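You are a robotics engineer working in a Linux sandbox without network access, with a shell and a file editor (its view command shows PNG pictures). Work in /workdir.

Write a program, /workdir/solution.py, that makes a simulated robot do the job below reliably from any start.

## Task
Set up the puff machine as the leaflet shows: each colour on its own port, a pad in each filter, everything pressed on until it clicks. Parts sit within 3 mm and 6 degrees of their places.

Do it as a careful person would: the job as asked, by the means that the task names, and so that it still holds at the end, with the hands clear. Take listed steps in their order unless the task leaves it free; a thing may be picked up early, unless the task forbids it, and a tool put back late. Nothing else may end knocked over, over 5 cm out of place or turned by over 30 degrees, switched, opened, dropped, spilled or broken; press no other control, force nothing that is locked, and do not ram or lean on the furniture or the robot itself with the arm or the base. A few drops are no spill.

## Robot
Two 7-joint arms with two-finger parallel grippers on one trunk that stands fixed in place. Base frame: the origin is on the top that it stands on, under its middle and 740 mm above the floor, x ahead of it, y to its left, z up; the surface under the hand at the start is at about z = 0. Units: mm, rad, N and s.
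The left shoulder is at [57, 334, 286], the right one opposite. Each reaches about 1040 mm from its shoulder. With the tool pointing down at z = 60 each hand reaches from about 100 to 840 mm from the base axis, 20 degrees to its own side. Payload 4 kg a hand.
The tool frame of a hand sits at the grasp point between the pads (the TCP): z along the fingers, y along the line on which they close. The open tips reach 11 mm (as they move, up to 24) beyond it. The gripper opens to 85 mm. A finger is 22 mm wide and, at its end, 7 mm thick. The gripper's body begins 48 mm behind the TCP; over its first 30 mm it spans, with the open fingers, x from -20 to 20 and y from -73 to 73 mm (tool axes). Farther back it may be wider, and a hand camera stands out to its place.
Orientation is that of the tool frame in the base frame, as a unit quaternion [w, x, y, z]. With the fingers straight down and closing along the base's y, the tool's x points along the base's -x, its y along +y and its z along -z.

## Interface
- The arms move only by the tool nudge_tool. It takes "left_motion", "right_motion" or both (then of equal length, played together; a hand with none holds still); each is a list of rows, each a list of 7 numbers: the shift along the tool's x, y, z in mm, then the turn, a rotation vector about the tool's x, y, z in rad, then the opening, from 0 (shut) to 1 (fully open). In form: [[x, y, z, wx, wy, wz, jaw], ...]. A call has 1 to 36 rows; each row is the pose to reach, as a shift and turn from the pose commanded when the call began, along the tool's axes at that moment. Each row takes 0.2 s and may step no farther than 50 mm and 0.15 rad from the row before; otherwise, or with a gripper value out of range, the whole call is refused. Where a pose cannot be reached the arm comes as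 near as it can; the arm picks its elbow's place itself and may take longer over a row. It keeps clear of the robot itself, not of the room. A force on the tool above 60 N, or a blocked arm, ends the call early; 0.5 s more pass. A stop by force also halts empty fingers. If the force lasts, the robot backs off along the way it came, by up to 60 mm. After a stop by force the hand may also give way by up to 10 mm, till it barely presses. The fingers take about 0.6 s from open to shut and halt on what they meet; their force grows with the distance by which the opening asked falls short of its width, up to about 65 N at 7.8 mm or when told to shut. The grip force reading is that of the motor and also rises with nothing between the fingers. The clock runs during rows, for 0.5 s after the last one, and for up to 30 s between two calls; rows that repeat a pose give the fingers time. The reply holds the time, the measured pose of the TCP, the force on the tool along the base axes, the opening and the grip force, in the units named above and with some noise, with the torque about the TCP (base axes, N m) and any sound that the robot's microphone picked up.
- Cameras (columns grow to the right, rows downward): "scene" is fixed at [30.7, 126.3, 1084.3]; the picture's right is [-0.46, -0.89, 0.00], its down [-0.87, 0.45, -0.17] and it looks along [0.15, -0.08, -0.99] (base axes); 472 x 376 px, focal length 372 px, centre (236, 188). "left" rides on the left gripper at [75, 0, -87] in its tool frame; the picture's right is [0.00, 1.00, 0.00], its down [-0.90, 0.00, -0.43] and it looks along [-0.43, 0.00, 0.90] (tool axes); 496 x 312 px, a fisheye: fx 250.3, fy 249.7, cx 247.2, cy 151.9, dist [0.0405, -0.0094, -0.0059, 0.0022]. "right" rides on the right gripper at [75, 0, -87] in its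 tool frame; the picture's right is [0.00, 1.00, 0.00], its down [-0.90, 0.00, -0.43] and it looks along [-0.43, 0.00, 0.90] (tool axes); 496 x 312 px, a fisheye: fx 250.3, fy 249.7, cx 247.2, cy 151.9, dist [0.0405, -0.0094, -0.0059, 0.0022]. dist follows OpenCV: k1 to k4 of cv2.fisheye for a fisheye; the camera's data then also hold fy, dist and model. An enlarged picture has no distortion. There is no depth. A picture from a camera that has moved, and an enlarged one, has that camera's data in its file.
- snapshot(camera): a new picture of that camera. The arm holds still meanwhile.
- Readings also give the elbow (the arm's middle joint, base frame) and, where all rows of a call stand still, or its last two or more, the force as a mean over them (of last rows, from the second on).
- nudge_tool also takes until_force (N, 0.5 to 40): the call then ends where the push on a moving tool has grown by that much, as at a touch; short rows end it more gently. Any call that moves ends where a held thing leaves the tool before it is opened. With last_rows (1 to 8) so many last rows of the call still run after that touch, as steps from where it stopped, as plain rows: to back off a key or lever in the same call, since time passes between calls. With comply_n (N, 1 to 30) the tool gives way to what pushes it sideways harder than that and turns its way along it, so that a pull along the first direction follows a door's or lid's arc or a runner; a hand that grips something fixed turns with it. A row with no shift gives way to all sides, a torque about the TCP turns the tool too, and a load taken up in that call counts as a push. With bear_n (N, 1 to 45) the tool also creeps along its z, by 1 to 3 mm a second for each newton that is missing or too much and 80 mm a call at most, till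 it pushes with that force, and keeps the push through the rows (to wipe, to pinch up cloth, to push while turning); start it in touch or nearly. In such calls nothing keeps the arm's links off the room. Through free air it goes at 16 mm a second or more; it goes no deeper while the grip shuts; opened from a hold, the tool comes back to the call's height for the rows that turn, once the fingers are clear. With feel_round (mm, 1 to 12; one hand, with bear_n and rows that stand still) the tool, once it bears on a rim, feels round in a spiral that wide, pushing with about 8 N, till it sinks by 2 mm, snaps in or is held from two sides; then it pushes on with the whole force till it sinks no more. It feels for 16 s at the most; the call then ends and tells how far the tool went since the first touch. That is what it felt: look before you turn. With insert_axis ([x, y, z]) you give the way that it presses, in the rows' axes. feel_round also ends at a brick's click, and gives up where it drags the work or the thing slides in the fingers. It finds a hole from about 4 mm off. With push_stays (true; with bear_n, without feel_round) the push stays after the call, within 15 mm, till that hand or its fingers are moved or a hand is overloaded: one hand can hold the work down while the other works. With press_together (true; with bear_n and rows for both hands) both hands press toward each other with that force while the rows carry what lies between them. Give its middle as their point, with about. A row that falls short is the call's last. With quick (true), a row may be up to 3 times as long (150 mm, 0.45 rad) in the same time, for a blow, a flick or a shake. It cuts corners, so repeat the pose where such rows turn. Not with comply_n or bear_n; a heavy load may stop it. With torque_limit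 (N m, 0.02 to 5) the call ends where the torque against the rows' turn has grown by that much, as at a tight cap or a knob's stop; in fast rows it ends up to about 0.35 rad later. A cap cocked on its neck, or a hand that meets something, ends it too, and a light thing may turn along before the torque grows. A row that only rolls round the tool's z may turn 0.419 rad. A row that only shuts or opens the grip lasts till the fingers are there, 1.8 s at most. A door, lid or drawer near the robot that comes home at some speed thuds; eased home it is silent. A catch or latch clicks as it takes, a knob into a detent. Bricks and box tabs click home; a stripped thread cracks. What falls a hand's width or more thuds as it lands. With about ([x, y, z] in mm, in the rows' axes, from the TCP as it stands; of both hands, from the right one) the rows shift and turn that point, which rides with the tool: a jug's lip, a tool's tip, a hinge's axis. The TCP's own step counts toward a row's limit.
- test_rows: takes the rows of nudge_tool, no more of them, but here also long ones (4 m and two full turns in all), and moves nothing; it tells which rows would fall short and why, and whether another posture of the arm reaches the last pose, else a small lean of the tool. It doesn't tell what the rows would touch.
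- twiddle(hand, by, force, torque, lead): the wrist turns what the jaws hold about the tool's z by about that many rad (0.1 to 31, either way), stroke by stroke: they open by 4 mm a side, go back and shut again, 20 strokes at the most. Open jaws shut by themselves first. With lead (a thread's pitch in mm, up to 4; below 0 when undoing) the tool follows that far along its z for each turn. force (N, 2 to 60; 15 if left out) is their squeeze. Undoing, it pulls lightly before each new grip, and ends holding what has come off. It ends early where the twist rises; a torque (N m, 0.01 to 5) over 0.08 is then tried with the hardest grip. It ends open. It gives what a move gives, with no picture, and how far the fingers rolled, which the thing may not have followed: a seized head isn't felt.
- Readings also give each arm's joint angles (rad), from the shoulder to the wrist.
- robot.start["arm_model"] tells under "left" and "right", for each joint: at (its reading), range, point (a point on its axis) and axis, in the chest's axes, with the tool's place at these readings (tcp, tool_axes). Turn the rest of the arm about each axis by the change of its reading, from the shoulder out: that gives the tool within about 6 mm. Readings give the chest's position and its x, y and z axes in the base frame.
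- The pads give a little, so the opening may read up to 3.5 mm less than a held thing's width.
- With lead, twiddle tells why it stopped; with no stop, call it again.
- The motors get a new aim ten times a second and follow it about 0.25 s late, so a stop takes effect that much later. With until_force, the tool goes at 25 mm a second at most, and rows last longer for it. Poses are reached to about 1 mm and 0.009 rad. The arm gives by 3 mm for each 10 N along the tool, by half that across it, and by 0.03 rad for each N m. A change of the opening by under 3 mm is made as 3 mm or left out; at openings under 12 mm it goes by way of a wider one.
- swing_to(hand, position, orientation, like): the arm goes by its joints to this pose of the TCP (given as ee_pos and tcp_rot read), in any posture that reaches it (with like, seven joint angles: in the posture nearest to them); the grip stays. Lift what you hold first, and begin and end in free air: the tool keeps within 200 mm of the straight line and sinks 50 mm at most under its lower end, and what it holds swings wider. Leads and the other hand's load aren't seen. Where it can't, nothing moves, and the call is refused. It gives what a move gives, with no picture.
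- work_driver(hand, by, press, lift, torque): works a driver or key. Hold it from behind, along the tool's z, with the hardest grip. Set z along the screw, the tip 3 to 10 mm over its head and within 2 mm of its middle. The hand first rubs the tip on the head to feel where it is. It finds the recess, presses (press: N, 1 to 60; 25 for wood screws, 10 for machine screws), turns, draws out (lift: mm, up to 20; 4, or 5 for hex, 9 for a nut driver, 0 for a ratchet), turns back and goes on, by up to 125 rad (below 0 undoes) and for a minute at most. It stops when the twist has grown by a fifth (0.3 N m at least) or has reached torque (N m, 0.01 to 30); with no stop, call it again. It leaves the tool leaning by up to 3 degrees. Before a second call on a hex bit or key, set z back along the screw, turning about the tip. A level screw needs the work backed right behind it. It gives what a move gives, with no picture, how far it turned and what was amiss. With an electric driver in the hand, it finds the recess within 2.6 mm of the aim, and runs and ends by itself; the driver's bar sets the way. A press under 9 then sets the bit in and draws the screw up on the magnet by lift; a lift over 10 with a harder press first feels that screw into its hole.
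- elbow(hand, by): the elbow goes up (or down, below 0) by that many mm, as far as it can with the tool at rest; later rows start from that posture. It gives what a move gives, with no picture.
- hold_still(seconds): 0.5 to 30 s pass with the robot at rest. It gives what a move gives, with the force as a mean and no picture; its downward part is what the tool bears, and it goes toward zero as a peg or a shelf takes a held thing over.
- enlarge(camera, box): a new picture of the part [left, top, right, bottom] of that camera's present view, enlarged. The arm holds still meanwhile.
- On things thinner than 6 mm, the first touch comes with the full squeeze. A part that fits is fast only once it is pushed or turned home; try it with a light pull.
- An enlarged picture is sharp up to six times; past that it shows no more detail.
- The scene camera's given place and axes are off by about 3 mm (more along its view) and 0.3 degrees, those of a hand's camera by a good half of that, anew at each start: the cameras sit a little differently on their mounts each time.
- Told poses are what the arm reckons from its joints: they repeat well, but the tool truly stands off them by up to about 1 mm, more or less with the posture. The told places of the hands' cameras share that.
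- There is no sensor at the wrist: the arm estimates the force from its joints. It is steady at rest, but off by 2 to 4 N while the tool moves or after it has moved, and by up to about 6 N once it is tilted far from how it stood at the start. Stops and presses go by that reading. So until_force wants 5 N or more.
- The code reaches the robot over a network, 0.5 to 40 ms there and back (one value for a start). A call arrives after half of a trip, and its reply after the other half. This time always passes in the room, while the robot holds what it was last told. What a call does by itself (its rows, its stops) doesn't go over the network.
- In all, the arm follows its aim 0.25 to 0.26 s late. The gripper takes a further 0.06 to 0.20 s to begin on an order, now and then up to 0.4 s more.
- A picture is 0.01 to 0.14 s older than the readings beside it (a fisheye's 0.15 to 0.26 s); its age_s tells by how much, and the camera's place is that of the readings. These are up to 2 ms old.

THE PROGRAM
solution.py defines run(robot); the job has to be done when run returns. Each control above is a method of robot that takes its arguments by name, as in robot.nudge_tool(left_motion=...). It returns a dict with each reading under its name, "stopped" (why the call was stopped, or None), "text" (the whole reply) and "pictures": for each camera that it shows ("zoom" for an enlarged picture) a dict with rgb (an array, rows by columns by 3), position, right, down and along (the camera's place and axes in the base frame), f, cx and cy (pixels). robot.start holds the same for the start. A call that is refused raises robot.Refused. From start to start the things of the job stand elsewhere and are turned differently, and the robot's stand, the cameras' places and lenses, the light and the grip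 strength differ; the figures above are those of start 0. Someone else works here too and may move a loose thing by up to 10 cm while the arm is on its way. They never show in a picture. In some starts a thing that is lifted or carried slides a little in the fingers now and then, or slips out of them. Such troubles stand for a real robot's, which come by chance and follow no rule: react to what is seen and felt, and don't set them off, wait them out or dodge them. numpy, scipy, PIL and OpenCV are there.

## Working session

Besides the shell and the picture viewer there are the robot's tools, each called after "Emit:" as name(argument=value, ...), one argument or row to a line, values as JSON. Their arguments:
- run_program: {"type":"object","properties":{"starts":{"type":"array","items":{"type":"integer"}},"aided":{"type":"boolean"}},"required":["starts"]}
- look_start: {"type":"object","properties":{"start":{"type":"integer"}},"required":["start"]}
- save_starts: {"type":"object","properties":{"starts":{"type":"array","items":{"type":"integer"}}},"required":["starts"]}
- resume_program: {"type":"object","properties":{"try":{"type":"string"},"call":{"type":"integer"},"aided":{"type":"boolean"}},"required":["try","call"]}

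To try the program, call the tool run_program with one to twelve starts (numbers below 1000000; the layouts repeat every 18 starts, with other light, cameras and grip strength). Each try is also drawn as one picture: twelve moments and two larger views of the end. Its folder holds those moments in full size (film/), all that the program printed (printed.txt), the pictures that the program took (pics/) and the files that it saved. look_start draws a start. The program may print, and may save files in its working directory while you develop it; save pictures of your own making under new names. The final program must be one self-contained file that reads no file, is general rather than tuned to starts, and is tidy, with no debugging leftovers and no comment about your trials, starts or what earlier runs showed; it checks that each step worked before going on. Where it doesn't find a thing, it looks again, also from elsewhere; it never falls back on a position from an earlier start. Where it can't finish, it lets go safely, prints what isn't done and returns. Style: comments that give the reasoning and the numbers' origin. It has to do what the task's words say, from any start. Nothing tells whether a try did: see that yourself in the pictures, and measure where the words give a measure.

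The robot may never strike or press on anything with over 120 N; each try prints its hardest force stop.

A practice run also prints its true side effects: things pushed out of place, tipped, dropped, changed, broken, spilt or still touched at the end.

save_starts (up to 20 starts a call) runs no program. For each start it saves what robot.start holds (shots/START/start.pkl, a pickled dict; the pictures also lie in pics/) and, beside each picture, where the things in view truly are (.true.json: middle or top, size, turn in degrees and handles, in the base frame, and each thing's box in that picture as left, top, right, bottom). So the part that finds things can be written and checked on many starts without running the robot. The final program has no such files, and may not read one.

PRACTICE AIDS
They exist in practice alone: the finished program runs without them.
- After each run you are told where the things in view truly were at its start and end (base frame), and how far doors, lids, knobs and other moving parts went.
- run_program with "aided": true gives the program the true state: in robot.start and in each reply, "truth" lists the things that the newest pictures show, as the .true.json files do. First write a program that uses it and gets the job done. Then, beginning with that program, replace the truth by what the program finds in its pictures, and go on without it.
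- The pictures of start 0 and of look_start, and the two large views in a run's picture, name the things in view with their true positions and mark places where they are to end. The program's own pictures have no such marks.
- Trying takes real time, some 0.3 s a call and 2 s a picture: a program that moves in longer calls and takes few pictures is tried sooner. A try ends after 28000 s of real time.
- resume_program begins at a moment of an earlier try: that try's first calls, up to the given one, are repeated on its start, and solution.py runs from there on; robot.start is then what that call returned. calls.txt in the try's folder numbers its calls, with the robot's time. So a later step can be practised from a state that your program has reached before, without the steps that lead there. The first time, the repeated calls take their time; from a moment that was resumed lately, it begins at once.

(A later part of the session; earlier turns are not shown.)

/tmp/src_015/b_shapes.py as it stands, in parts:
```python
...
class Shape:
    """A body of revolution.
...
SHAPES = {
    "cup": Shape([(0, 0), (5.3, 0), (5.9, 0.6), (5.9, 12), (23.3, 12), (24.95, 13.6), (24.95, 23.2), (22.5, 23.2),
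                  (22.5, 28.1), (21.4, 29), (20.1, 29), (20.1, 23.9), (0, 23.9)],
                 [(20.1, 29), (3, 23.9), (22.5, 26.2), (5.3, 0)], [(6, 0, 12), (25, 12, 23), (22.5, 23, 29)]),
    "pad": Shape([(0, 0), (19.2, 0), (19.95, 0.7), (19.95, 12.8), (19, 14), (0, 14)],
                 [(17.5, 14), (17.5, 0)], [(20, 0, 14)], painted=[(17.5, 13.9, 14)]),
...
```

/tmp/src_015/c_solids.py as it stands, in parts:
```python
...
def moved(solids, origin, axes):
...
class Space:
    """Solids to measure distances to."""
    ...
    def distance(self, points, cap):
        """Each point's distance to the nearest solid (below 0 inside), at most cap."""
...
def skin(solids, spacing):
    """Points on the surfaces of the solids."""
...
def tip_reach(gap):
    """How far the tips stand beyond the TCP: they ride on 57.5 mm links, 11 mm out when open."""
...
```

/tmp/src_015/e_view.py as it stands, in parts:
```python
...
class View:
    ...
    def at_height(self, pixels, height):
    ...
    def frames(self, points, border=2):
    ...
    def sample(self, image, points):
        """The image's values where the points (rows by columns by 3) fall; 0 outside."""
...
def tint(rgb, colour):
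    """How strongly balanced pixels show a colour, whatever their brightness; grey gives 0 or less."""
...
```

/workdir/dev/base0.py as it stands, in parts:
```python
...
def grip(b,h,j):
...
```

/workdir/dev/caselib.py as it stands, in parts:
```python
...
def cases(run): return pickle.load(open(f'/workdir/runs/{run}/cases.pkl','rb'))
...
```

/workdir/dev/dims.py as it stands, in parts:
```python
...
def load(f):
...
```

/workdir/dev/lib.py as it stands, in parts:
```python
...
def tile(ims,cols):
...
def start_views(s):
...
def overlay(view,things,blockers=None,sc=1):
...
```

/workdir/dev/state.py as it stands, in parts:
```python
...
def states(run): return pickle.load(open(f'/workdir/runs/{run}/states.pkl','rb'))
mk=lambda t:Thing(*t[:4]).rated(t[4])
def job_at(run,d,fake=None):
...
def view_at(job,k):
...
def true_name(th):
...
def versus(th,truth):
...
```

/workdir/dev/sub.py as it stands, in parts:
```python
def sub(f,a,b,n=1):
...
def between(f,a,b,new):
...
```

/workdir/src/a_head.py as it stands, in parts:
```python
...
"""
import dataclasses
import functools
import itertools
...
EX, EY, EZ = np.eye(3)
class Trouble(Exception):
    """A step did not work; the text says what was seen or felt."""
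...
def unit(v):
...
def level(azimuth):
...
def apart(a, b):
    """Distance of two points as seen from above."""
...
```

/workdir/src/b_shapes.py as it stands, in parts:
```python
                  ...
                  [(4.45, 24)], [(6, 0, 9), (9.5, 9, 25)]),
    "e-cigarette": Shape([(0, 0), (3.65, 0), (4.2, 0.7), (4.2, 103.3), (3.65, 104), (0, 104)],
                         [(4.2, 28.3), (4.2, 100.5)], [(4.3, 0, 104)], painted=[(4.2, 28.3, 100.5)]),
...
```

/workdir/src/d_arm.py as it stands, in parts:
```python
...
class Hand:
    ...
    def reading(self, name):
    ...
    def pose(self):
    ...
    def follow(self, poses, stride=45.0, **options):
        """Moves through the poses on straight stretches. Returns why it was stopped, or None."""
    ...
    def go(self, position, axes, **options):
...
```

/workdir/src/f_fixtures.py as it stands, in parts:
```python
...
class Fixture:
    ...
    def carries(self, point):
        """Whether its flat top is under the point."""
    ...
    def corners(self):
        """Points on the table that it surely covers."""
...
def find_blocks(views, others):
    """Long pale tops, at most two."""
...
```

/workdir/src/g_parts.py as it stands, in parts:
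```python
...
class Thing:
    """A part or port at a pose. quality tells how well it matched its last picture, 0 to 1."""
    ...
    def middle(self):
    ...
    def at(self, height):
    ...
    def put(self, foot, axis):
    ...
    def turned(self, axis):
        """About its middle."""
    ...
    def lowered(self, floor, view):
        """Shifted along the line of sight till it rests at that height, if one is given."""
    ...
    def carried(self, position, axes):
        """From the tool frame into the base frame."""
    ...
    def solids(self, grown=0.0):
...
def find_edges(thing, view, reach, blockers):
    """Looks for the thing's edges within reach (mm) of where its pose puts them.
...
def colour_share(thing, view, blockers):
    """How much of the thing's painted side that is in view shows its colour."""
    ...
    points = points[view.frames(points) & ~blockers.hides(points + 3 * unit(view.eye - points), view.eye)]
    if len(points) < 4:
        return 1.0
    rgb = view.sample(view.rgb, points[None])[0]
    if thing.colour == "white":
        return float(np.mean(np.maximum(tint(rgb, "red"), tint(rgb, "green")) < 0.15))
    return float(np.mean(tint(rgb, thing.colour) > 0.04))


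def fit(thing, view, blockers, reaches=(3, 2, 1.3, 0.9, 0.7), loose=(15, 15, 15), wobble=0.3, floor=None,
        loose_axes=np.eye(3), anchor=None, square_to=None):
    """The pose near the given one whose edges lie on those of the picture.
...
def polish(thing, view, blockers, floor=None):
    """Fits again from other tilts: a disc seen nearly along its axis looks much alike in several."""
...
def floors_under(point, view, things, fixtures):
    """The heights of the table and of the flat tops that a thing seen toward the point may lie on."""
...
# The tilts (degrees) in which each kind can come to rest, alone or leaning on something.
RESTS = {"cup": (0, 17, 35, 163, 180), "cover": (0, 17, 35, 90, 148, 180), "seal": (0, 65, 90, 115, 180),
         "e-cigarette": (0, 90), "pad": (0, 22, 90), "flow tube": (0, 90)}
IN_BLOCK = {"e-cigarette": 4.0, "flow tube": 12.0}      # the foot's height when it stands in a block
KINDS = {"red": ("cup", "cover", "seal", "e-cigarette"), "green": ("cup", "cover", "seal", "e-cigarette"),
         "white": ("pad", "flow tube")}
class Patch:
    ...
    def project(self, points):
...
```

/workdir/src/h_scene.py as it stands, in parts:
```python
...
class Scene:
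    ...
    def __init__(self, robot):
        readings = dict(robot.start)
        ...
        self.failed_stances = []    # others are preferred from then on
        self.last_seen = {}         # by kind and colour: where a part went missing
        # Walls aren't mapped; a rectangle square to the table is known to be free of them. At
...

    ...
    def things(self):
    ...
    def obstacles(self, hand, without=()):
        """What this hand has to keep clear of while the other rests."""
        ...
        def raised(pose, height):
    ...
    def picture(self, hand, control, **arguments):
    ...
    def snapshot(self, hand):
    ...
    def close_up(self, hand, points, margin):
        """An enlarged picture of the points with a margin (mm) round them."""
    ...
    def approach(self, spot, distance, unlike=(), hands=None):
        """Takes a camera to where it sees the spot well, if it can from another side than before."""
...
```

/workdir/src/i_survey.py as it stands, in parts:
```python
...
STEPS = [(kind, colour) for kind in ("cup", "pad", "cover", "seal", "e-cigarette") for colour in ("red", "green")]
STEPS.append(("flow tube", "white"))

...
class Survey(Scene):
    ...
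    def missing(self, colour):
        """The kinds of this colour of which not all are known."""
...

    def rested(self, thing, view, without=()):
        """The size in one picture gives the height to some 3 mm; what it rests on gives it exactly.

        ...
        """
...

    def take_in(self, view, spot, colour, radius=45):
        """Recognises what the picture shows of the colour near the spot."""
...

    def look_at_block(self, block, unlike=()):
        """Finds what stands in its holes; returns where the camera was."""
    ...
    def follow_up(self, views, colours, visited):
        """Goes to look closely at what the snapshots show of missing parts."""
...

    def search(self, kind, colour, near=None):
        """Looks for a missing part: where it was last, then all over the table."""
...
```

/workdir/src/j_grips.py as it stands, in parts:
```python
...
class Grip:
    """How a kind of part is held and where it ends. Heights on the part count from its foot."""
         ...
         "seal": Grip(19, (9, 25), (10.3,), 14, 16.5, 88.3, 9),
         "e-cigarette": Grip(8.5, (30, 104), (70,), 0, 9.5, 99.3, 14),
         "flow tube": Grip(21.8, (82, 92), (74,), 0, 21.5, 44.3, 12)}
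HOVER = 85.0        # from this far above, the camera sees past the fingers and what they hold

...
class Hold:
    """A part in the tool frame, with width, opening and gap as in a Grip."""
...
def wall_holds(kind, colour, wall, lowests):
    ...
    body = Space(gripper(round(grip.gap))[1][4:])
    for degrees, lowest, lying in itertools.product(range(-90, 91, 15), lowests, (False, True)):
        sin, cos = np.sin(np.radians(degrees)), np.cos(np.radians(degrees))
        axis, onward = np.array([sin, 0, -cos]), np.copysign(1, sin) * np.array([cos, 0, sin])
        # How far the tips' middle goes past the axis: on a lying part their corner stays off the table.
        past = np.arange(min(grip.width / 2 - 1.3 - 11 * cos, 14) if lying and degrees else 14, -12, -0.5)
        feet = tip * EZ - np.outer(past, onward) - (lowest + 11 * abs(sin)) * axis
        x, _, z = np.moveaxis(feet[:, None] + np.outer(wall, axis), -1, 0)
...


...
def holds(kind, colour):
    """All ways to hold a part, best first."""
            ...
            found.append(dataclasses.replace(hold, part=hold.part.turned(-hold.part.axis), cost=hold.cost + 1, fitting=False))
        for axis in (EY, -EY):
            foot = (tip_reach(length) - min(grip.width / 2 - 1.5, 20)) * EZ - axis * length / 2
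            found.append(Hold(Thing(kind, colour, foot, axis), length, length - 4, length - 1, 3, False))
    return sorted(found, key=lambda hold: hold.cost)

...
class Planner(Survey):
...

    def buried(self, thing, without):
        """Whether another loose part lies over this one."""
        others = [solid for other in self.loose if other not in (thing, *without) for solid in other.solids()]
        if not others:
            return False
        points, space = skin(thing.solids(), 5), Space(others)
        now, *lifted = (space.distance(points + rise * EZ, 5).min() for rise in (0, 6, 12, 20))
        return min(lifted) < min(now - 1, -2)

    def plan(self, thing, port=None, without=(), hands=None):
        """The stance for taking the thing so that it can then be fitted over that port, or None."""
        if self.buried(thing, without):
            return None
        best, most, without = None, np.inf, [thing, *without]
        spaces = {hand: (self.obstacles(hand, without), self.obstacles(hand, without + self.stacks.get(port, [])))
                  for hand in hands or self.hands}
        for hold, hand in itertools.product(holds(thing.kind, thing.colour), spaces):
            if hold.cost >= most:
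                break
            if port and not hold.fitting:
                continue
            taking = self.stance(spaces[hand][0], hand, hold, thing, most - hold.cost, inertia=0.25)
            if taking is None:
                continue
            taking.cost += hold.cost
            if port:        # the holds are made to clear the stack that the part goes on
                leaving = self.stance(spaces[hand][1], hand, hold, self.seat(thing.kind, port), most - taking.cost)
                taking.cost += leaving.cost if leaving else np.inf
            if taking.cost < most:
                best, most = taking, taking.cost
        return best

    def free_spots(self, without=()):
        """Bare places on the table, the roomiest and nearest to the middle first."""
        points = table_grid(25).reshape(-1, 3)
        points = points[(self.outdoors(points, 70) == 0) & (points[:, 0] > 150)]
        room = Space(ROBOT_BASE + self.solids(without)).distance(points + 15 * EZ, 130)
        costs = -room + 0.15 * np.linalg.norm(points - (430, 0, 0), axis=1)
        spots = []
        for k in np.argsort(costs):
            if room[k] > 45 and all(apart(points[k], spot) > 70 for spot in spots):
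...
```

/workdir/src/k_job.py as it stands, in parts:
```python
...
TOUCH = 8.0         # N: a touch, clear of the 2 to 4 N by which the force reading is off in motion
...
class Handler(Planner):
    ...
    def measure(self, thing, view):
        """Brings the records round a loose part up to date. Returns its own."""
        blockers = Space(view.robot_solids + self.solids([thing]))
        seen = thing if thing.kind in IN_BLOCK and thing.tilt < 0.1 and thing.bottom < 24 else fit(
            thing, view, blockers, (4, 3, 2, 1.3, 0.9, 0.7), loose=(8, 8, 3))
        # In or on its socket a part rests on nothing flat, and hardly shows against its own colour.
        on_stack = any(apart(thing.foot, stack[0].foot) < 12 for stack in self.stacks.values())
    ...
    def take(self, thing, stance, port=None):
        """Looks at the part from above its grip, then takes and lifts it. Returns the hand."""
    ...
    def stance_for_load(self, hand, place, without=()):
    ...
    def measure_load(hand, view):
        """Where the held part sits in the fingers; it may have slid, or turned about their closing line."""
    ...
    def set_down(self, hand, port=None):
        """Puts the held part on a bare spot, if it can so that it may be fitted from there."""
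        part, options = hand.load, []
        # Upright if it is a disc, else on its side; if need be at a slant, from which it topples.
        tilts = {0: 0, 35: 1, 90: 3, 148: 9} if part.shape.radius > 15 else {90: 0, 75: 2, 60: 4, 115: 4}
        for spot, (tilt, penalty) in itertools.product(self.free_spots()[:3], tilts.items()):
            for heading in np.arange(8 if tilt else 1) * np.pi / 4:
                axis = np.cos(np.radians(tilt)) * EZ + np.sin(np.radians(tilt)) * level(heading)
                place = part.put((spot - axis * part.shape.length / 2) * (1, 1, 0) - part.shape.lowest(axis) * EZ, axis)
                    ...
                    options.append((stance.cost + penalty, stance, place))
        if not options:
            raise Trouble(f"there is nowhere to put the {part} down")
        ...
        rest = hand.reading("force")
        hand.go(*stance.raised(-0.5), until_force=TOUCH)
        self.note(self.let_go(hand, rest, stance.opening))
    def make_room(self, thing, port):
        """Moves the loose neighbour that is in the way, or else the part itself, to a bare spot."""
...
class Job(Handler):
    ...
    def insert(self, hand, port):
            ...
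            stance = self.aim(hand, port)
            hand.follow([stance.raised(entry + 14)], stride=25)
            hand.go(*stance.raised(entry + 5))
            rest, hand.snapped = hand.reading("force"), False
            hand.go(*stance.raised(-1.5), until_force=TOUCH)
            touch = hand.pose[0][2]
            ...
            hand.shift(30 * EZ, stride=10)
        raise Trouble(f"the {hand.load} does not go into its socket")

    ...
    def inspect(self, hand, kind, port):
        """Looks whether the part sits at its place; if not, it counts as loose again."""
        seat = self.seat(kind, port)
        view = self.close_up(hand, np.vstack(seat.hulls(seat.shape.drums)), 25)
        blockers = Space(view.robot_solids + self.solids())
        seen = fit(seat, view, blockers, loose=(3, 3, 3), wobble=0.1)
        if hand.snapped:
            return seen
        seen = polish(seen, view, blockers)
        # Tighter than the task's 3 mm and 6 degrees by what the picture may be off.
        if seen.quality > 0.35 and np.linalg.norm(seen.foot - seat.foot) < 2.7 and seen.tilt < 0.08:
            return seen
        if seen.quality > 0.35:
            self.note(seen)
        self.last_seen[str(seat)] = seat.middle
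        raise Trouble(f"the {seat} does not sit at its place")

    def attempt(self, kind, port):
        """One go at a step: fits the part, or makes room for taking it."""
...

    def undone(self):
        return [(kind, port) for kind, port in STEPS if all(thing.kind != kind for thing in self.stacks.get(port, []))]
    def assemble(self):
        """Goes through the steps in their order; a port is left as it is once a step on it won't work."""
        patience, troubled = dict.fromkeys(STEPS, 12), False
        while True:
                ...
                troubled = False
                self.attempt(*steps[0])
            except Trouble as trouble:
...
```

```bash
cd /workdir; cat > /tmp/t.py <<'E'
exec(open('/workdir/dev/state.py').read())
ims=[]
for run,ks in (('018_start5',(357,528)),('017_start0',None),('016_start0',None)):
  for d in states(run):
    if d['name']=='measure_load' and (d['k'] in ks if ks else any(l[0] and l[0][0]=='e-cigarette' for l in d['loads'])):
        job=job_at(run,d); h=job.hands[d['args'][0]=='right']; v=view_at(job,d['k']-1)
        held=h.load.carried(*h.pose); a=overlay(v,[held],Space(v.robot_solids)); print(run,d['k'],'before',versus(held,v.truth),h.load.foot,h.load.axis)
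        job.measure_load(h,v); held=h.load.carried(*h.pose); print('   after',versus(held,v.truth),h.load.foot,h.load.axis)
        if len(ims)<6: ims+=[a,overlay(v,[held],Space(v.robot_solids))]
cv2.imwrite('/tmp/a.png',tile([ims[k] for k in (0,2,4,1,3,5)],3))
E
python /tmp/t.py | cut -c1-220
```

```text
018_start5 357 before q0.64 tilt 0.3/1 d[-0.6, 0.9, 0.1] [-17.03   0.    95.06] [ 0.25  0.   -0.97]
   after q0.63 tilt 3.1/1 d[-1.2, -0.8, -1.0] [-13.08   0.39  97.1 ] [ 0.2   0.   -0.98]
018_start5 528 before q0.65 tilt 0.2/0 d[-1.6, 1.3, -0.9] [17.2   0.   96.28] [-0.26  0.   -0.97]
   after q0.86 tilt 2.8/0 d[1.0, 1.4, 5.3] [20.36 -1.18 88.97] [-0.3   0.   -0.95]Traceback (most recent call last):
  File "/tmp/t.py", line 4, in <module>
    for d in states(run):
             ~~~~~~^^^^^
  File "<string>", line 3, in states
FileNotFoundError: [Errno 2] No such file or directory: '/workdir/runs/017_start0/states.pkl'
```

View /tmp/a.png

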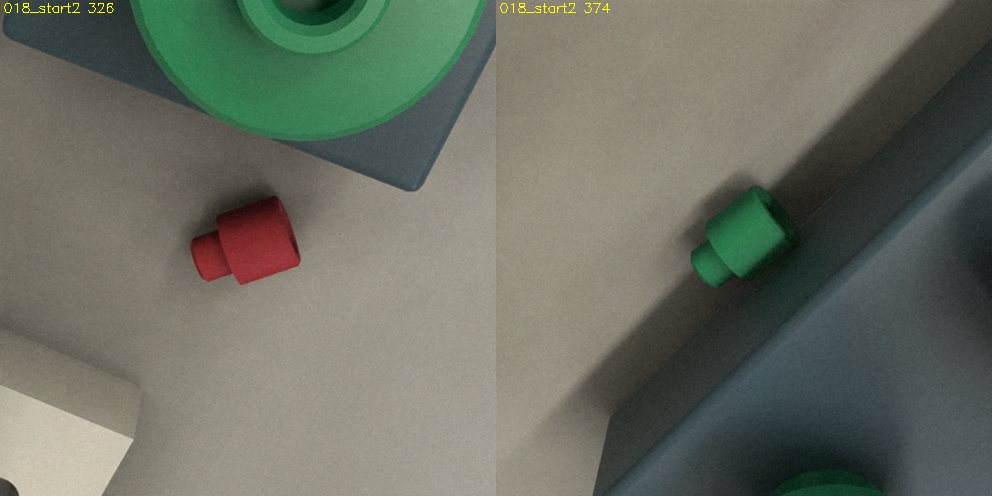

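```bash
cd /workdir; cat > /tmp/t.py <<'E'
exec(open('/workdir/dev/state.py').read())
ims=[]
for run,ks in (('018_start5',(357,528)),('018_start1',None),('018_start3',None),('018_start2',None)):
  for d in states(run):
    if d['name']=='measure_load' and (d['k'] in ks if ks else any(l[0] and l[0][0] in('e-cigarette','flow tube') for l in d['loads'])):
        job=job_at(run,d); h=job.hands[d['args'][0]=='right']; v=view_at(job,d['k']-1)
        held=h.load.carried(*h.pose); a=overlay(v,[held],Space(v.robot_solids)); print(run,d['k'],held,'before',versus(held,v.truth),h.load.foot,h.load.axis)
        job.measure_load(h,v); held=h.load.carried(*h.pose); print('   after',versus(held,v.truth),h.load.foot,h.load.axis)
        if len(ims)<6: ims+=[a,overlay(v,[held],Space(v.robot_solids))]
cv2.imwrite('/tmp/a.png',tile([ims[k] for k in (0,2,4,1,3,5)],3))
E
python /tmp/t.py | cut -c1-220
```

```text
018_start5 357 red e-cigarette before q0.64 tilt 0.3/1 d[-0.6, 0.9, 0.1] [-17.03   0.    95.06] [ 0.25  0.   -0.97]
   after q0.63 tilt 3.1/1 d[-1.2, -0.8, -1.0] [-13.08   0.39  97.1 ] [ 0.2   0.   -0.98]
018_start5 528 green e-cigarette before q0.65 tilt 0.2/0 d[-1.6, 1.3, -0.9] [17.2   0.   96.28] [-0.26  0.   -0.97]
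   after q0.86 tilt 2.8/0 d[1.0, 1.4, 5.3] [20.36 -1.18 88.97] [-0.3   0.   -0.95]
018_start1 773 red e-cigarette before q0.74 tilt 0.1/0 d[-0.1, 0.2, -0.1] [17.07  0.   95.59] [-0.26  0.   -0.97]
   after q0.73 tilt 0.4/0 d[0.4, -0.1, -0.5] [18.08  0.41 95.74] [-0.27  0.   -0.96]
018_start1 797 flow tube before q0.75 tilt 0.5/1 d[0.5, -0.7, 0.2] [18.11  0.   98.87] [-0.26  0.   -0.97]
   after q0.78 tilt 1.4/1 d[-0.3, -0.1, -0.1] [16.4  -0.69 99.63] [-0.24  0.01 -0.97]
018_start3 544 red e-cigarette before q0.70 tilt 0.2/0 d[1.1, 0.3, -0.3] [17.14  0.   95.67] [-0.26  0.   -0.97]
   after q0.74 tilt 0.4/0 d[1.0, -0.3, -0.3] [16.67  0.57 95.79] [-0.25 -0.   -0.97]
018_start3 569 flow tube before q0.67 tilt 0.4/1 d[0.9, -0.5, 0.2] [-0.32  0.   97.6 ] [-0.  0. -1.]
   after q0.85 tilt 0.7/1 d[0.4, -0.8, -0.0] [-0.59  0.74 97.83] [ 0. -0. -1.]
018_start2 429 flow tube before q0.77 tilt 0.1/1 d[0.5, -0.1, -0.3] [ 0.55  0.   99.4 ] [ 0.  0. -1.]
   after q0.78 tilt 0.3/1 d[0.0, -1.0, -0.6] [ 1.05 -0.67 99.75] [-0.   -0.01 -1.  ]
```

View /tmp/a.png

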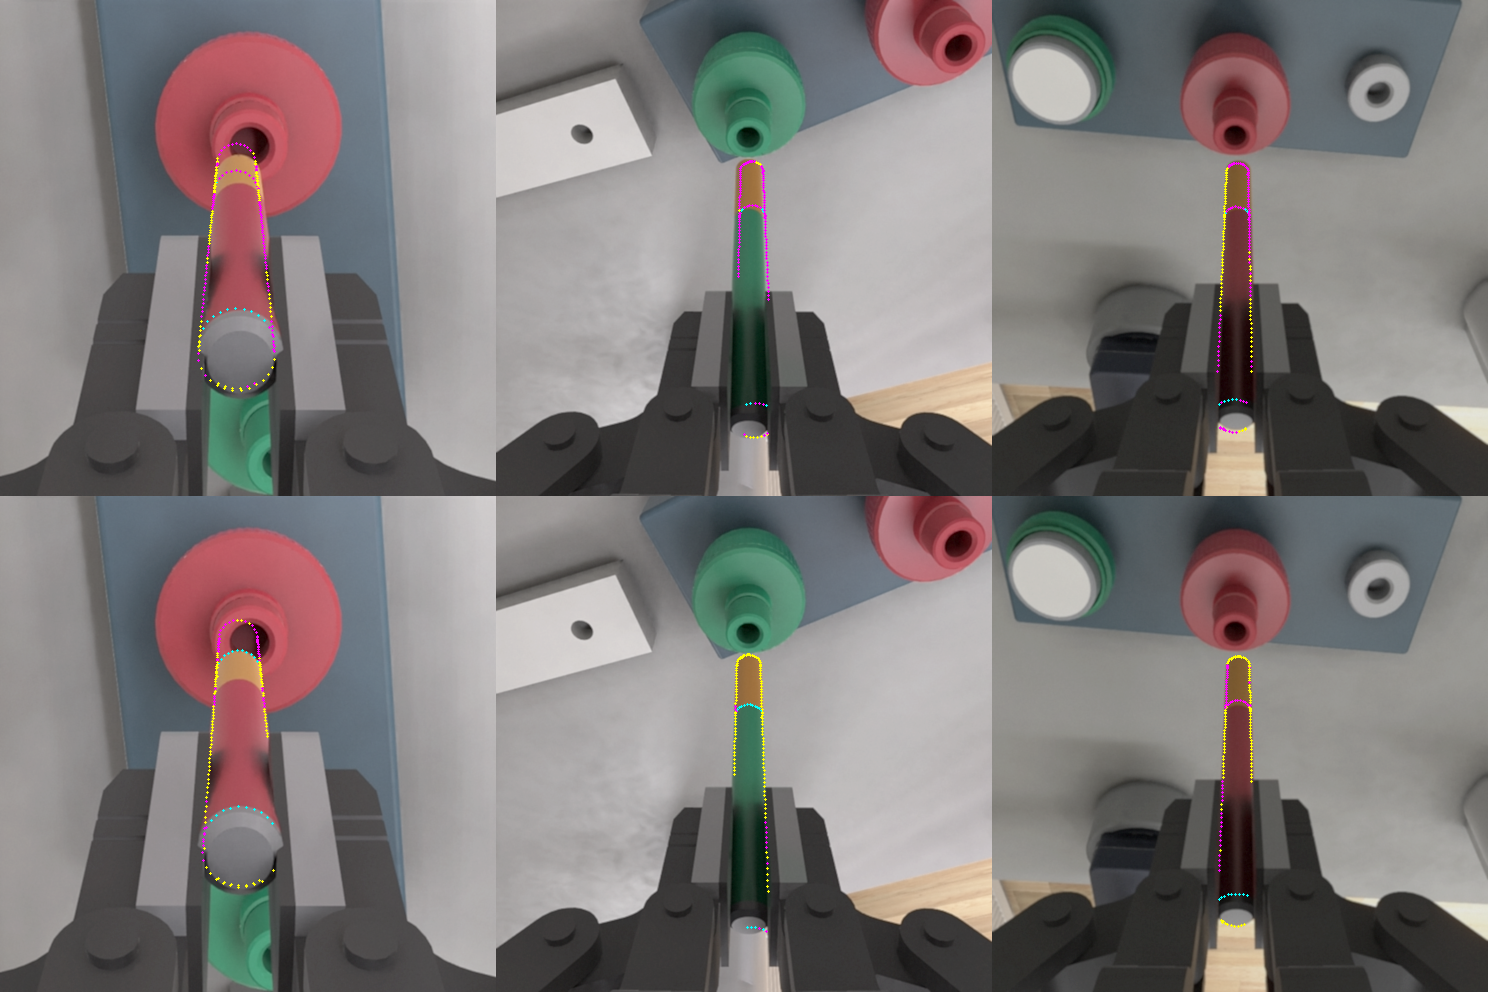

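```bash
cd /workdir; cat > /tmp/t.py <<'E'
exec(open('/workdir/dev/state.py').read())
for s in (0,1,2,3,5,9):
    v,T,h=start_views(s); print(s,[(t['name'][:9],t['size']) for t in T if 'cig' in t['name'] or 'tube' in t['name'] or 'red seal' in t['name']])
run='018_start5'; ims=[]
for d in states(run):
    if d['name']=='measure' and d['k'] in (444,489,562,568):
        job=job_at(run,d); v=view_at(job,d['k']-1); th=mk(d['args'][0])
        t=[t for t in v.truth if t['name']==true_name(th)][0]; print(t)
        c=np.array(t['centre']); best=None
        for flip in(0,np.pi):
          for yaw in np.radians(np.arange(0,180,10)):
            ax=level(yaw+flip); g=Thing(th.kind,th.colour,c*(1,1,0)+4.2*EZ-52*ax,ax)
            g=fit(g,v,Space(v.robot_solids),(4,3,2,1.3,.9,.7),floor=0,square_to=EZ)
            if best is None or g.quality>best.quality: best=g
        print(versus(best,v.truth),best.axis)
        hs=np.arange(-6,110,0.1); ws=np.arange(-7,7,0.1); sight=unit(v.eye-best.middle); ac=unit(np.cross(best.axis,sight)); up=np.cross(ac,best.axis)
        bulge=np.sqrt(np.maximum(4.2**2-ws**2,0))
        P=best.foot+hs[None,:,None]*best.axis+ws[:,None,None]*ac+bulge[:,None,None]*up
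        im=v.sample(v.picture['rgb'],P)[:,:,::-1].copy()
        for h in (0,28.3,100.5,104): cv2.line(im,(int((h+6)*10),0),(int((h+6)*10),25),(0,255,255),1)
        ims.append(u8(255*(im/255.)**0.7))
cv2.imwrite('/tmp/a.png',tile(ims,1))
E
python /tmp/t.py | cut -c1-220
```

```text
0 [('green e-c', [9.0, 9.0, 104.0]), ('red seal', [19.0, 19.0, 25.0]), ('red e-cig', [9.0, 9.0, 104.0]), ('flow tube', [22.0, 22.0, 92.0])]
1 [('green e-c', [9.0, 9.0, 104.0]), ('red seal', [19.0, 19.0, 25.0]), ('red e-cig', [9.0, 9.0, 104.0]), ('flow tube', [22.0, 22.0, 92.0])]
2 [('green e-c', [9.0, 9.0, 104.0]), ('red seal', [19.0, 19.0, 25.0]), ('red e-cig', [9.0, 9.0, 104.0]), ('flow tube', [22.0, 22.0, 92.0])]
3 [('green e-c', [9.0, 9.0, 104.0]), ('red seal', [19.0, 19.0, 25.0]), ('red e-cig', [9.0, 9.0, 104.0]), ('flow tube', [22.0, 22.0, 92.0])]
5 [('green e-c', [9.0, 9.0, 104.0]), ('red seal', [19.0, 19.0, 25.0]), ('red e-cig', [9.0, 9.0, 104.0]), ('flow tube', [22.0, 22.0, 92.0])]
9 [('green e-c', [9.0, 9.0, 104.0]), ('red seal', [19.0, 19.0, 25.0]), ('red e-cig', [9.0, 9.0, 104.0]), ('flow tube', [22.0, 22.0, 92.0])]
{'name': 'red e-cigarette', 'centre': [476.0, -152.0, 5.0], 'size': [9.0, 9.0, 104.0], 'yaw': -1.0, 'tilt': 90, 'foot_top_z': [-1.0, 11.0]}
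q0.82 tilt 90.0/90 d[1.2, 0.5, -0.8] [-0.01 -1.    0.  ]
{'name': 'red e-cigarette', 'centre': [476.0, -152.0, 5.0], 'size': [9.0, 9.0, 104.0], 'yaw': -1.0, 'tilt': 90, 'foot_top_z': [-1.0, 11.0]}
q0.67 tilt 90.0/90 d[0.6, -0.5, -0.7] [ 0.02  1.   -0.  ]
{'name': 'green e-cigarette', 'centre': [679.0, -225.0, 5.0], 'size': [9.0, 9.0, 104.0], 'yaw': -90.0, 'tilt': 90, 'foot_top_z': [-2.0, 11.0]}
q0.68 tilt 90.0/90 d[-0.0, 2.3, -0.8] [-1.    0.02 -0.  ]
{'name': 'green e-cigarette', 'centre': [679.0, -225.0, 5.0], 'size': [9.0, 9.0, 104.0], 'yaw': -90.0, 'tilt': 90, 'foot_top_z': [-2.0, 11.0]}
q0.57 tilt 90.0/90 d[-0.6, -0.1, -0.8] [-1.    0.01 -0.  ]
```

View /tmp/a.png

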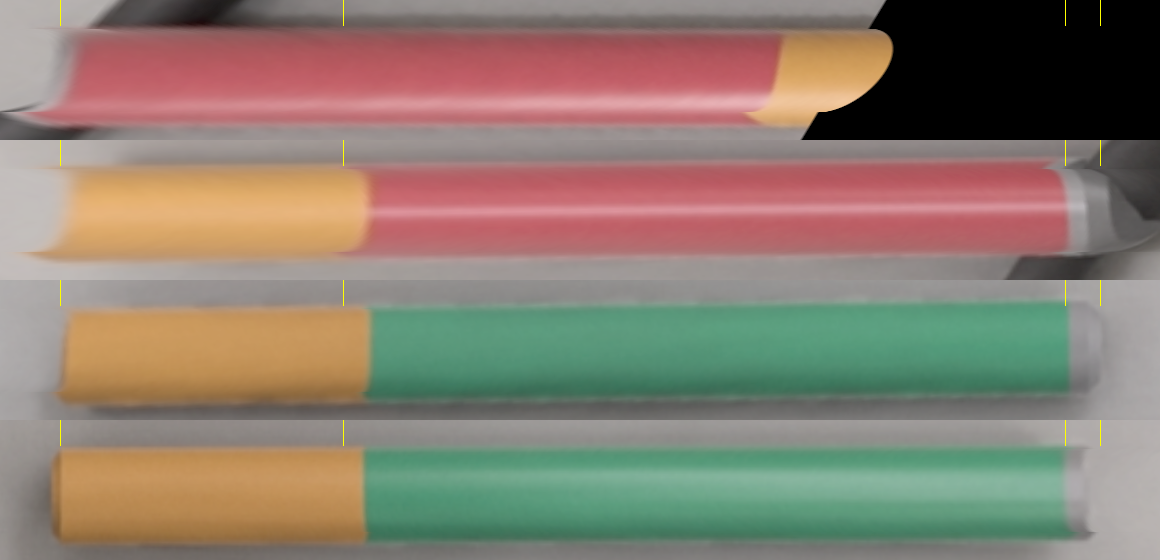

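```bash
cd /workdir; cat > /tmp/t.py <<'E'
exec(open('/workdir/dev/state.py').read())
run='018_start5'; cases=[]
def ecig(r,b,t,L=104,c=0.7,rt=None): 
    rt=rt or r
    return Shape([(0, 0), (r-c, 0), (r, c), (r, t),(rt,t+.01),(rt, L-c), (rt-c, L), (0, L)],[(r, b), (r, t)], [(r+.1, 0, L)], painted=[(r, b, t)])
SHAPES['e-cigarette']=ecig(4.6,30,101)
for d in states(run):
    if d['name']=='measure' and d['k']>400 and d['args'][0][0]=='e-cigarette':
        job=job_at(run,d); v=view_at(job,d['k']-1); th=mk(d['args'][0])
        t=[t for t in v.truth if t['name']==true_name(th)]
        if not t or t[0]['tilt']!=90: continue
        c=np.array(t[0]['centre']); best=None
        ax=level(np.radians(t[0]['yaw']+90))
        for ax in (ax,-ax):
            g=Thing(th.kind,th.colour,c*(1,1,0)+4.6*EZ-52*ax,ax)
            if not v.frames(np.array([g.foot,g.at(104)])).all(): continue
            if tint(v.sample(v.rgb,g.at(14)[None,None]),th.colour)[0,0]>0.1: continue
            g=fit(g,v,Space(v.robot_solids),(4,3,2,1.3,.9,.7),floor=0,square_to=EZ); cases.append((v,g))
print(len(cases),[round(g.quality,2) for v,g in cases])
# residuals by feature
R={}
for v,g in cases:
    P,A,s,sure,outer=find_edges(g,v,1.0,Space(v.robot_solids)); h=(P-g.foot)@g.axis; al=A@g.axis; rad=unit(P-g.foot-np.outer(h,g.axis)); sight=unit(v.eye-g.middle); side=np.abs(A@unit(np.cross(g.axis,sight)))
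    for n,m,sg in (('r tan',(h>2)&(h<28)&(side>.9),1),('r body',(h>32)&(h<99)&(side>.9),1),('foot',(h<1)&(side<.5),-1),('band',(abs(h-30)<.1)&(side<.5),0),('tband',(abs(h-101)<.1)&(side<.5),0),('top',(h>103)&(side<.5),-1)):
        m=m&(sure>.5)
        if m.sum()>2: R.setdefault(n,[]).append(np.median(s[m]) if sg==1 else np.median(s[m]/al[m]))
for n,x in R.items(): print(n,len(x),np.median(x).round(2),np.std(x).round(2))
E
python /tmp/t.py | cut -c1-220
```

```text
39 [0.84, 0.87, 0.83, 0.83, 0.83, 0.85, 0.86, 0.87, 0.83, 0.84, 0.84, 0.83, 0.86, 0.83, 0.78, 0.85, 0.84, 0.85, 0.79, 0.85, 0.78, 0.86, 0.79, 0.85, 0.78, 0.85, 0.78, 0.86, 0.85, 0.85, 0.77, 0.85, 0.17, 0.78, 0.84, 0.82, 
r tan 39 0.17 0.04
r body 39 -0.05 0.12
band 16 0.12 0.63
tband 37 -0.03 0.32
top 30 -0.1 0.16
foot 37 0.19 0.22
```

```bash
cd /workdir; cp -r src /tmp/src_018; cat > /tmp/e.py <<'E'
exec(open('/workdir/dev/sub.py').read())
between('src/b_shapes.py','    "e-cigarette": Shape(','    "flow tube"','''    "e-cigarette": Shape([(0, 0), (4, 0), (4.7, 0.7), (4.7, 103.3), (4, 104), (0, 104)],
                         [(4.7, 30), (4.7, 101)], [(4.7, 0, 104)], painted=[(4.7, 30, 101)]),
''')
sub('src/g_parts.py','''    if len(points) < 4:
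        return 1.0
''','''    if len(points) < 4:
        return 1.0
    if thing.kind == "e-cigarette":     # end for end it has the same outline; only its tan foot tells
        ends = thing.at(np.array([[20], [84]]))
        foot, top = tint(view.sample(view.rgb, ends[None])[0], thing.colour)
        if foot > max(top, 0) + 0.1 and view.frames(ends).all():
            return 0.0
''')
sub('src/g_parts.py','"cup": (0, 17, 35, 163, 180)','"cup": (0, 17, 35, 90, 163, 180)')
sub('src/g_parts.py','"flow tube": (0, 90)}','"flow tube": (0, 90, 180)}')
between('src/i_survey.py','    def rested(','    def take_in(','''    def in_block(self, thing):
        return thing.kind in IN_BLOCK and thing.tilt < 0.1 and thing.bottom < 24 and any(
            fixture.kind == "block" and fixture.carries(thing.foot) for fixture in self.fixtures)

    def rested(self, thing, view, without=()):
        """The size in one picture gives the height to some 3 mm; what it rests on gives it exactly.

        Of poses that match about as well, the plainer one is taken: flat on a top, then leaning.
        """
        others = [other for other in self.things() if other not in without]
        blockers = Space(view.robot_solids + self.solids(without))
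        if self.in_block(thing):
            return fit(thing.turned(EZ).lowered(IN_BLOCK[thing.kind], view), view, blockers,
                       (4, 2.5, 1.5, 1, 0.8), loose=(3, 3, 0.1), wobble=0.015)
        slender = thing.kind in IN_BLOCK        # one picture hardly tells its slope toward the camera

        def unpropped(pose):
            return blockers.distance(skin(pose.solids(), 5), 5).min() > 3

        options = []
        if thing.bottom > 4:
            afloat = polish(thing, view, blockers)
            options.append((-0.1 * unpropped(afloat), afloat))
        for floor in floors_under(thing.middle, view, others, self.fixtures):
            if not slender and (thing.bottom - floor > 15 or (floor - thing.bottom > 15 and floor > 0)):
                continue
            leaning = polish(fit(thing.lowered(floor, view), view, blockers, floor=floor), view, blockers, floor)
            stable = min(abs(np.degrees(leaning.tilt) - tilt) for tilt in RESTS[thing.kind]) < 6
            options.append((0.04 if stable or not unpropped(leaning) else -0.06, leaning))
            if abs(leaning.axis[2]) > 0.9:
                options.append((0.12, fit(leaning.turned(EZ * leaning.axis[2]).lowered(floor, view), view, blockers,
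                                          wobble=1e-4, floor=floor)))
            if abs(leaning.axis[2]) < 0.25 or slender:
                ends = view.project(np.array([leaning.foot, leaning.at(thing.shape.length)]))
                foot, top = view.at_height(ends, floor + thing.shape.radius)
                lying = thing.put((foot + top - thing.shape.length * unit(top - foot)) / 2, top - foot)
                options.append((0.12, fit(lying, view, blockers, floor=floor, square_to=EZ)))
        # No part lies inside a pad; what seems to, lies on it.
        pads = [other for other in others if other.kind == "pad"]
        best = max(options, key=lambda pair: pair[0] + pair[1].quality - 0.3 * any(
            apart(pad.middle, pair[1].middle) < 20 and pair[1].bottom < pad.middle[2] + 3 for pad in pads))[1]
        return best.turned(-best.axis) if best.kind == "pad" and best.axis[2] < 0 else best     # its faces are alike

''')
between('src/i_survey.py','    def search(',None,'''    def follow_block(self, block):
        """Looks where the block stands now, in case someone has moved it; returns its record."""
        view = self.snapshot(self.approach(block.origin, 400))
        others = [fixture for fixture in self.fixtures if fixture is not block]
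        for seen in find_blocks([view], others):
            if 6 < apart(seen.origin, block.origin) < 130 and view.frames(seen.corners() + seen.top * EZ).all():
                self.loose = [thing for thing in self.loose if not block.carries(thing.foot)]
                self.fixtures = others + [seen]
                return seen
        return block

    def look_at_stack(self, port):
        """Checks that what lies loose in its cup is still there, and finds what has fallen onto it."""
        stack = self.stacks[port]
        top = stack[-1].at(stack[-1].shape.length)
        view = self.close_up(self.approach(top, 230), top, 70)
        if stack[-1].kind == "pad" and colour_share(stack[-1], view, Space(view.robot_solids)) < 0.2:
            self.last_seen["pad"] = stack.pop().middle
        for colour in KINDS:
            if colour != "white" or self.missing(colour):
                self.take_in(view, view.at_height(view.project(top), 14), colour, 60)

    def search(self, kind, colour, near=None):
        """Looks for a missing part: where it was last, then in the blocks, then all over the table."""
        machine, visited, eyes = self.fixtures[0], [], []

        def look_round(spot):
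            view = self.snapshot(self.approach(spot, 400, eyes[-1:]))
            eyes.append(view.eye)
            self.follow_up([view], [colour], visited)

        def look_in(block):
            block = self.follow_block(block)
            eye = self.look_at_block(block)
            if kind in self.missing(colour):
                self.look_at_block(block, [eye])

        blocks = [block for block in self.fixtures if block.kind == "block" and kind in IN_BLOCK]
        looks = [(look_in, block) for block in blocks]
        if near is not None:
            first = [look for look in looks if look[1].carries(near)]
            first += [(self.look_at_stack, port) for port, stack in self.stacks.items() if apart(stack[0].foot, near) < 40]
            looks = first + [(look_round, near * (1, 1, 0))] * 2 + [look for look in looks if look not in first]
        looks += [(look_round, machine.origin + machine.axes @ (x, y, 0))
                  for x in (0, -280, 280, -520, 520) for y in (-130, 130)]
        for look, where in looks:
            if kind in self.missing(colour):
                with contextlib.suppress(Trouble):      # what one place doesn't show, the next may
                    look(where)
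''')
sub('src/a_head.py','import dataclasses\n','import contextlib\nimport dataclasses\n')
f='src/j_grips.py'
sub(f,'Grip(8.5, (30, 104), (70,), 0, 9.5, 99.3, 14)','Grip(9.4, (30, 104), (70,), 0, 9.5, 99.3, 14)')
sub(f,'''    for degrees, lowest, lying in itertools.product(range(-90, 91, 15), lowests, (False, True)):
''','''    # Slanted the other way, a long part would point at the camera and could not be measured.
    slants = range(-60, 1, 15) if kind in IN_BLOCK else range(-90, 91, 15)
    for degrees, lowest, headroom in itertools.product(slants, lowests, (None, 1.3, 6)):
''')
sub(f,'''        # How far the tips' middle goes past the axis: on a lying part their corner stays off the table.
        past = np.arange(min(grip.width / 2 - 1.3 - 11 * cos, 14) if lying and degrees else 14, -12, -0.5)
''','''        # How far the tips' middle goes past the axis: on a lying part their corner stays off the table.
        past = np.arange(min(grip.width / 2 - headroom - 11 * cos, 14) if headroom and degrees else 14, -12, -0.5)
''')
between(f,'        for axis in (EY, -EY):','    return sorted(found','''        for axis, aside, headroom in itertools.product((EY, -EY), (0, -6, 6), (1.5, 7)):
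            foot = (tip_reach(length) - min(grip.width / 2 - headroom, 20)) * EZ + aside * EX - axis * length / 2
            found.append(Hold(Thing(kind, colour, foot, axis), length, length - 4, length - 1,
                              3 + abs(aside) / 6 + headroom / 5, False))
''')
sub(f,'''HOVER = 85.0 ''','''# Tilts (degrees) at which a part may be left on the table, with their costs. Discs fall flat from
# under 60; from the side they can be fitted, too, so that is the way round for one on its head.
PARKING = {"cup": {0: 0, 35: 1, 55: 2, 90: 4}, "pad": {0: 0, 25: 1, 50: 2}, "cover": {0: 0, 25: 1, 50: 2, 90: 4, 148: 14},
           "seal": {90: 0, 75: 2, 60: 4, 115: 4}, "e-cigarette": {90: 0, 75: 2, 60: 4}, "flow tube": {90: 0, 75: 2, 60: 4}}
HOVER = 85.0 ''')
between(f,'    def buried(','    def free_spots(','''    def buried(self, thing, without):
        """Whether another loose part lies on or over this one."""
        own, points = Space(thing.solids()), skin(thing.solids(), 5)
        for other in self.loose:
            if other not in (thing, *without) and apart(other.middle, thing.middle) < 100:
                space = Space(other.solids())
                now, *lifted = (space.distance(points + rise * EZ, 5).min() for rise in (0, 6, 12, 20))
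                under_it = np.linspace(other.middle, other.middle * (1, 1, 0), 20)
                if min(lifted) < min(now - 1, -2) or (
                        other.middle[2] > thing.middle[2] and own.distance(under_it, 5).min() < 0):
                    return True
        return False

    def plan(self, thing, port=None, without=(), hands=None):
        """The stance for taking the thing, or None, so that it can then be fitted over that port
        or, with no port, be left on a bare spot."""
        if self.buried(thing, without):
            return None
        best, most, without = None, np.inf, [thing, *without]
        goals = [(0, self.seat(thing.kind, port))] if port else self.parking_places(thing, 1, 4)
        # The holds are made to clear the stack that the part goes on.
        spaces = {hand: (self.obstacles(hand, without), self.obstacles(hand, without + self.stacks.get(port, [])))
                  for hand in hands or self.hands}
        for hold, hand in itertools.product(holds(thing.kind, thing.colour), spaces):
            if hold.cost >= most:
                break
            if port and not hold.fitting:
                continue
            taking = self.stance(spaces[hand][0], hand, hold, thing, most - hold.cost, inertia=0.25)
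            for penalty, goal in goals if taking else ():
                so_far = hold.cost + taking.cost + penalty
                leaving = self.stance(spaces[hand][1], hand, hold, goal, most - so_far) if so_far < most else None
                if leaving:
                    most = so_far + leaving.cost
                    best = dataclasses.replace(taking, cost=most)
        return best

    def parking_places(self, part, spots, headings):
        """Poses in which the part may be left on so many bare spots, each with a cost."""
        places = []
        for spot, (tilt, penalty) in itertools.product(self.free_spots()[:spots], PARKING[part.kind].items()):
            for heading in np.arange(headings if tilt else 1) * 2 * np.pi / headings:
                axis = np.cos(np.radians(tilt)) * EZ + np.sin(np.radians(tilt)) * level(heading)
                foot = (spot - axis * part.shape.length / 2) * (1, 1, 0) - part.shape.lowest(axis) * EZ
                places.append((penalty, part.put(foot, axis)))
        return places

''')
sub(f,'def free_spots(self, without=()):','def free_spots(self):')
sub(f,'self.solids(without)).distance(points + 15','self.solids()).distance(points + 15')
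f='src/k_job.py'
sub(f,'''        seen = thing if thing.kind in IN_BLOCK and thing.tilt < 0.1 and thing.bottom < 24 else fit(
            thing, view, blockers, (4, 3, 2, 1.3, 0.9, 0.7), loose=(8, 8, 3))
''','''        seen = thing if self.in_block(thing) else fit(thing, view, blockers, (4, 3, 2, 1.3, 0.9, 0.7), loose=(8, 8, 3))
''')
between(f,'        part, options = hand.load, []','        if not options:','''        part, options = hand.load, []
        for penalty, place in self.parking_places(part, 3, 8):
            stance = self.stance_for_load(hand, place)
            if stance:
                options.append((stance.cost + penalty, stance, place))
''')
sub(f,"hand.go(*stance.raised(-0.5), until_force=TOUCH)","hand.go(*stance.raised(-1.5), until_force=TOUCH)")
sub(f,'''            hand.follow([stance.raised(entry + 14)], stride=25)
            hand.go(*stance.raised(entry + 5))
            rest, hand.snapped = hand.reading("force"), False
''','''            hand.follow([stance.raised(entry + 25)], stride=25)
            if hand.go(*stance.raised(entry + 5), until_force=TOUCH + 2):
                self.suspects.add(port)
                raise Trouble(f"the {hand.load} met something over its socket")
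            rest, hand.snapped = hand.reading("force"), False
''')
sub(f,'''        raise Trouble(f"the {hand.load} does not go into its socket")''','''        self.suspects.add(port)
        raise Trouble(f"the {hand.load} does not go into its socket")''')
sub(f,'''        self.last_seen[str(seat)] = seat.middle
        raise''','''        self.last_seen[str(seat)] = seat.middle
        self.suspects.add(port)
        raise''')
sub(f,'''        seat = self.seat(kind, port)
        if not any(str(thing) == str(seat) for thing in self.loose):''','''        seat = self.seat(kind, port)
        if port in self.suspects:
            self.suspects.remove(port)
            self.look_at_stack(port)
            return
        for thing in self.loose:
            if str(thing) != str(seat) and Space(seat.solids()).distance(skin(thing.solids(), 5), 5).min() < 2:
                self.make_room(thing, None)
                return
        if not any(str(thing) == str(seat) for thing in self.loose):''')
sub(f,'''    def undone(self):''','''    def boxed_in(self):
        """The loose parts near the ports that will be hard to take once the stacks have grown."""
        found, stacks = [], self.stacks
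        self.stacks = {port: list(stack) for port, stack in stacks.items()}
        for kind, port in self.undone():
            seat = self.seat(kind, port)
            for thing in self.loose:
                if str(thing) == str(seat) and any(
                        len(self.stacks[each]) > len(stack) and apart(stack[0].foot, thing.middle) < 170
                        for each, stack in stacks.items()):
                    stance = self.plan(thing, port, self.loose)
                    found.append((thing, port, stance.cost if stance else np.inf))
            self.stacks[port].append(seat)
        self.stacks = stacks
        return [(thing, port, cost) for thing, port, cost in found if cost > 12]

    def clear_away(self, moved):
        """Moves such a part to a bare spot while there is room, twice at most. Tells whether it did."""
        for thing, port, cost_later in self.boxed_in():
            stance = self.plan(thing) if moved.count(str(thing)) < 2 else None
            if stance and stance.cost < cost_later - 4:
                moved.append(str(thing))
                self.set_down(self.take(thing, stance), port)
                return True
        return False

    def undone(self):''')
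sub(f,'''        patience, troubled = dict.fromkeys(STEPS, 12), False''','''        patience, troubled, moved = dict.fromkeys(STEPS, 14), False, []''')
sub(f,'''                self.attempt(*steps[0])''','''                if not self.clear_away(moved):
                    self.attempt(*steps[0])''')
sub('src/h_scene.py','''        self.last_seen = {} ''','''        self.suspects = set()       # the ports at which something went wrong
        self.last_seen = {} ''')
E
python /tmp/e.py; cat > /tmp/t.py <<'E'
exec(open('/workdir/dev/state.py').read())
def show(s): return s and f"{s.hand.side} cost {s.cost:.1f} axis {s.hold.part.axis} foot {s.hold.part.foot} fitting {s.hold.fitting} lean {np.degrees(np.arccos(-s.axes[2,2])):.0f} open {s.opening}"
for k in SHAPES:
    if k!='port': print(k,len(holds(k,'red')),end='; ')
print()
for run in ('018_start1','018_start2','018_start3','018_start5'):
    d=[d for d in states(run) if d['name']=='attempt'][0]; job=job_at(run,d); t=time.time()
    b=job.boxed_in(); print(run,[(str(t),round(c,1),show(job.plan(t))) for t,p,c in b],round(time.time()-t,1),[str(t) for t in job.loose if job.buried(t,())])
run='018_start3'
for d in states(run):
    if d['name']=='attempt':
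        job=job_at(run,d); c=[t for t in job.loose if t.kind=='cover' and t.tilt>2]
        if c: t=time.time(); print(d['k'],show(job.plan(c[0])),time.time()-t); break
run='018_start5'
for d in states(run):
    if d['name']=='measure' and d['k'] in (403,407,419,444,454,469,568,594):
        job=job_at(run,d); v=view_at(job,d['k']-1); th=[t for t in job.loose if str(t)==str(mk(d['args'][0]))][0]; t=time.time()
        try: s=job.measure(th,v); print(d['k'],versus(s,v.truth),s.axis,show(job.plan(s,s.colour)),round(time.time()-t,1))
        except Trouble as e: print(d['k'],e)
    if d['name']=='measure_load' and d['k'] in (528,):
        job=job_at(run,d); h=job.hands[d['args'][0]=='right']; v=view_at(job,d['k']-1); job.measure_load(h,v); print(versus(h.load.carried(*h.pose),v.truth))
E
python /tmp/t.py | cut -c1-330
```

```text
cup 64; pad 52; cover 40; seal 72; e-cigarette 9; flow tube 13; 
018_start1 [] 1.1 ['pad']
018_start2 [('red seal', inf, 'left cost 6.3 axis [-1.  0. -0.] foot [21.3   0.   20.94] fitting True lean 5 open 35'), ('green seal', inf, 'right cost 6.6 axis [-0. -1. -0.] foot [ 6.  12.5 21.6] fitting False lean 20 open 41.0')] 1.3 []
018_start3 [] 0.1 []
018_start5 [] 0.5 []
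321 left cost 7.5 axis [ 0.71 -0.    0.71] foot [-4.42  0.    7.93] fitting False lean 13 open 68.5 0.8743321895599365
403 the red e-cigarette is no longer where it was
407 q0.58 tilt 90.0/90 d[0.5, 15.6, -0.3] [-0.01 -1.    0.  ] right cost 6.8 axis [-0.87  0.   -0.5 ] foot [67.82  0.   66.07] fitting True lean 30 open 25.4 1.4
419 q0.83 tilt 94.1/90 d[-0.1, 2.2, 3.4] [ 0.01  1.   -0.07] left cost 7.2 axis [-0.87  0.   -0.5 ] foot [67.82  0.   66.07] fitting True lean 34 open 25.4 3.8
444 q0.91 tilt 90.0/90 d[0.3, -21.3, -0.3] [0.01 1.   0.  ] right cost 7.0 axis [-0.5   0.   -0.87] foot [32.44  0.   92.94] fitting True lean 60 open 25.4 3.5
454 q0.84 tilt 90.0/90 d[0.2, 0.2, -0.2] [0.01 1.   0.  ] left cost 7.3 axis [-0.71  0.   -0.71] foot [51.9   0.   82.59] fitting True lean 45 open 25.4 3.2
469 q0.81 tilt 90.0/90 d[0.1, 0.2, -0.3] [0.01 1.   0.  ] left cost 7.3 axis [-0.71  0.   -0.71] foot [51.9   0.   82.59] fitting True lean 45 open 25.4 3.4
q0.87 tilt 0.7/0 d[-1.7, 2.8, -1.6]
568 q0.84 tilt 90.1/90 d[0.4, 0.3, -0.2] [-1.    0.01 -0.  ] left cost 8.2 axis [-0.5   0.   -0.87] foot [32.44  0.   92.94] fitting True lean 60 open 25.4 1.2
594 q0.81 tilt 90.0/90 d[-0.1, 0.1, -0.3] [-1.    0.01 -0.  ] left cost 8.5 axis [-0.5   0.   -0.87] foot [32.44  0.   92.94] fitting True lean 60 open 25.4 2.2
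```

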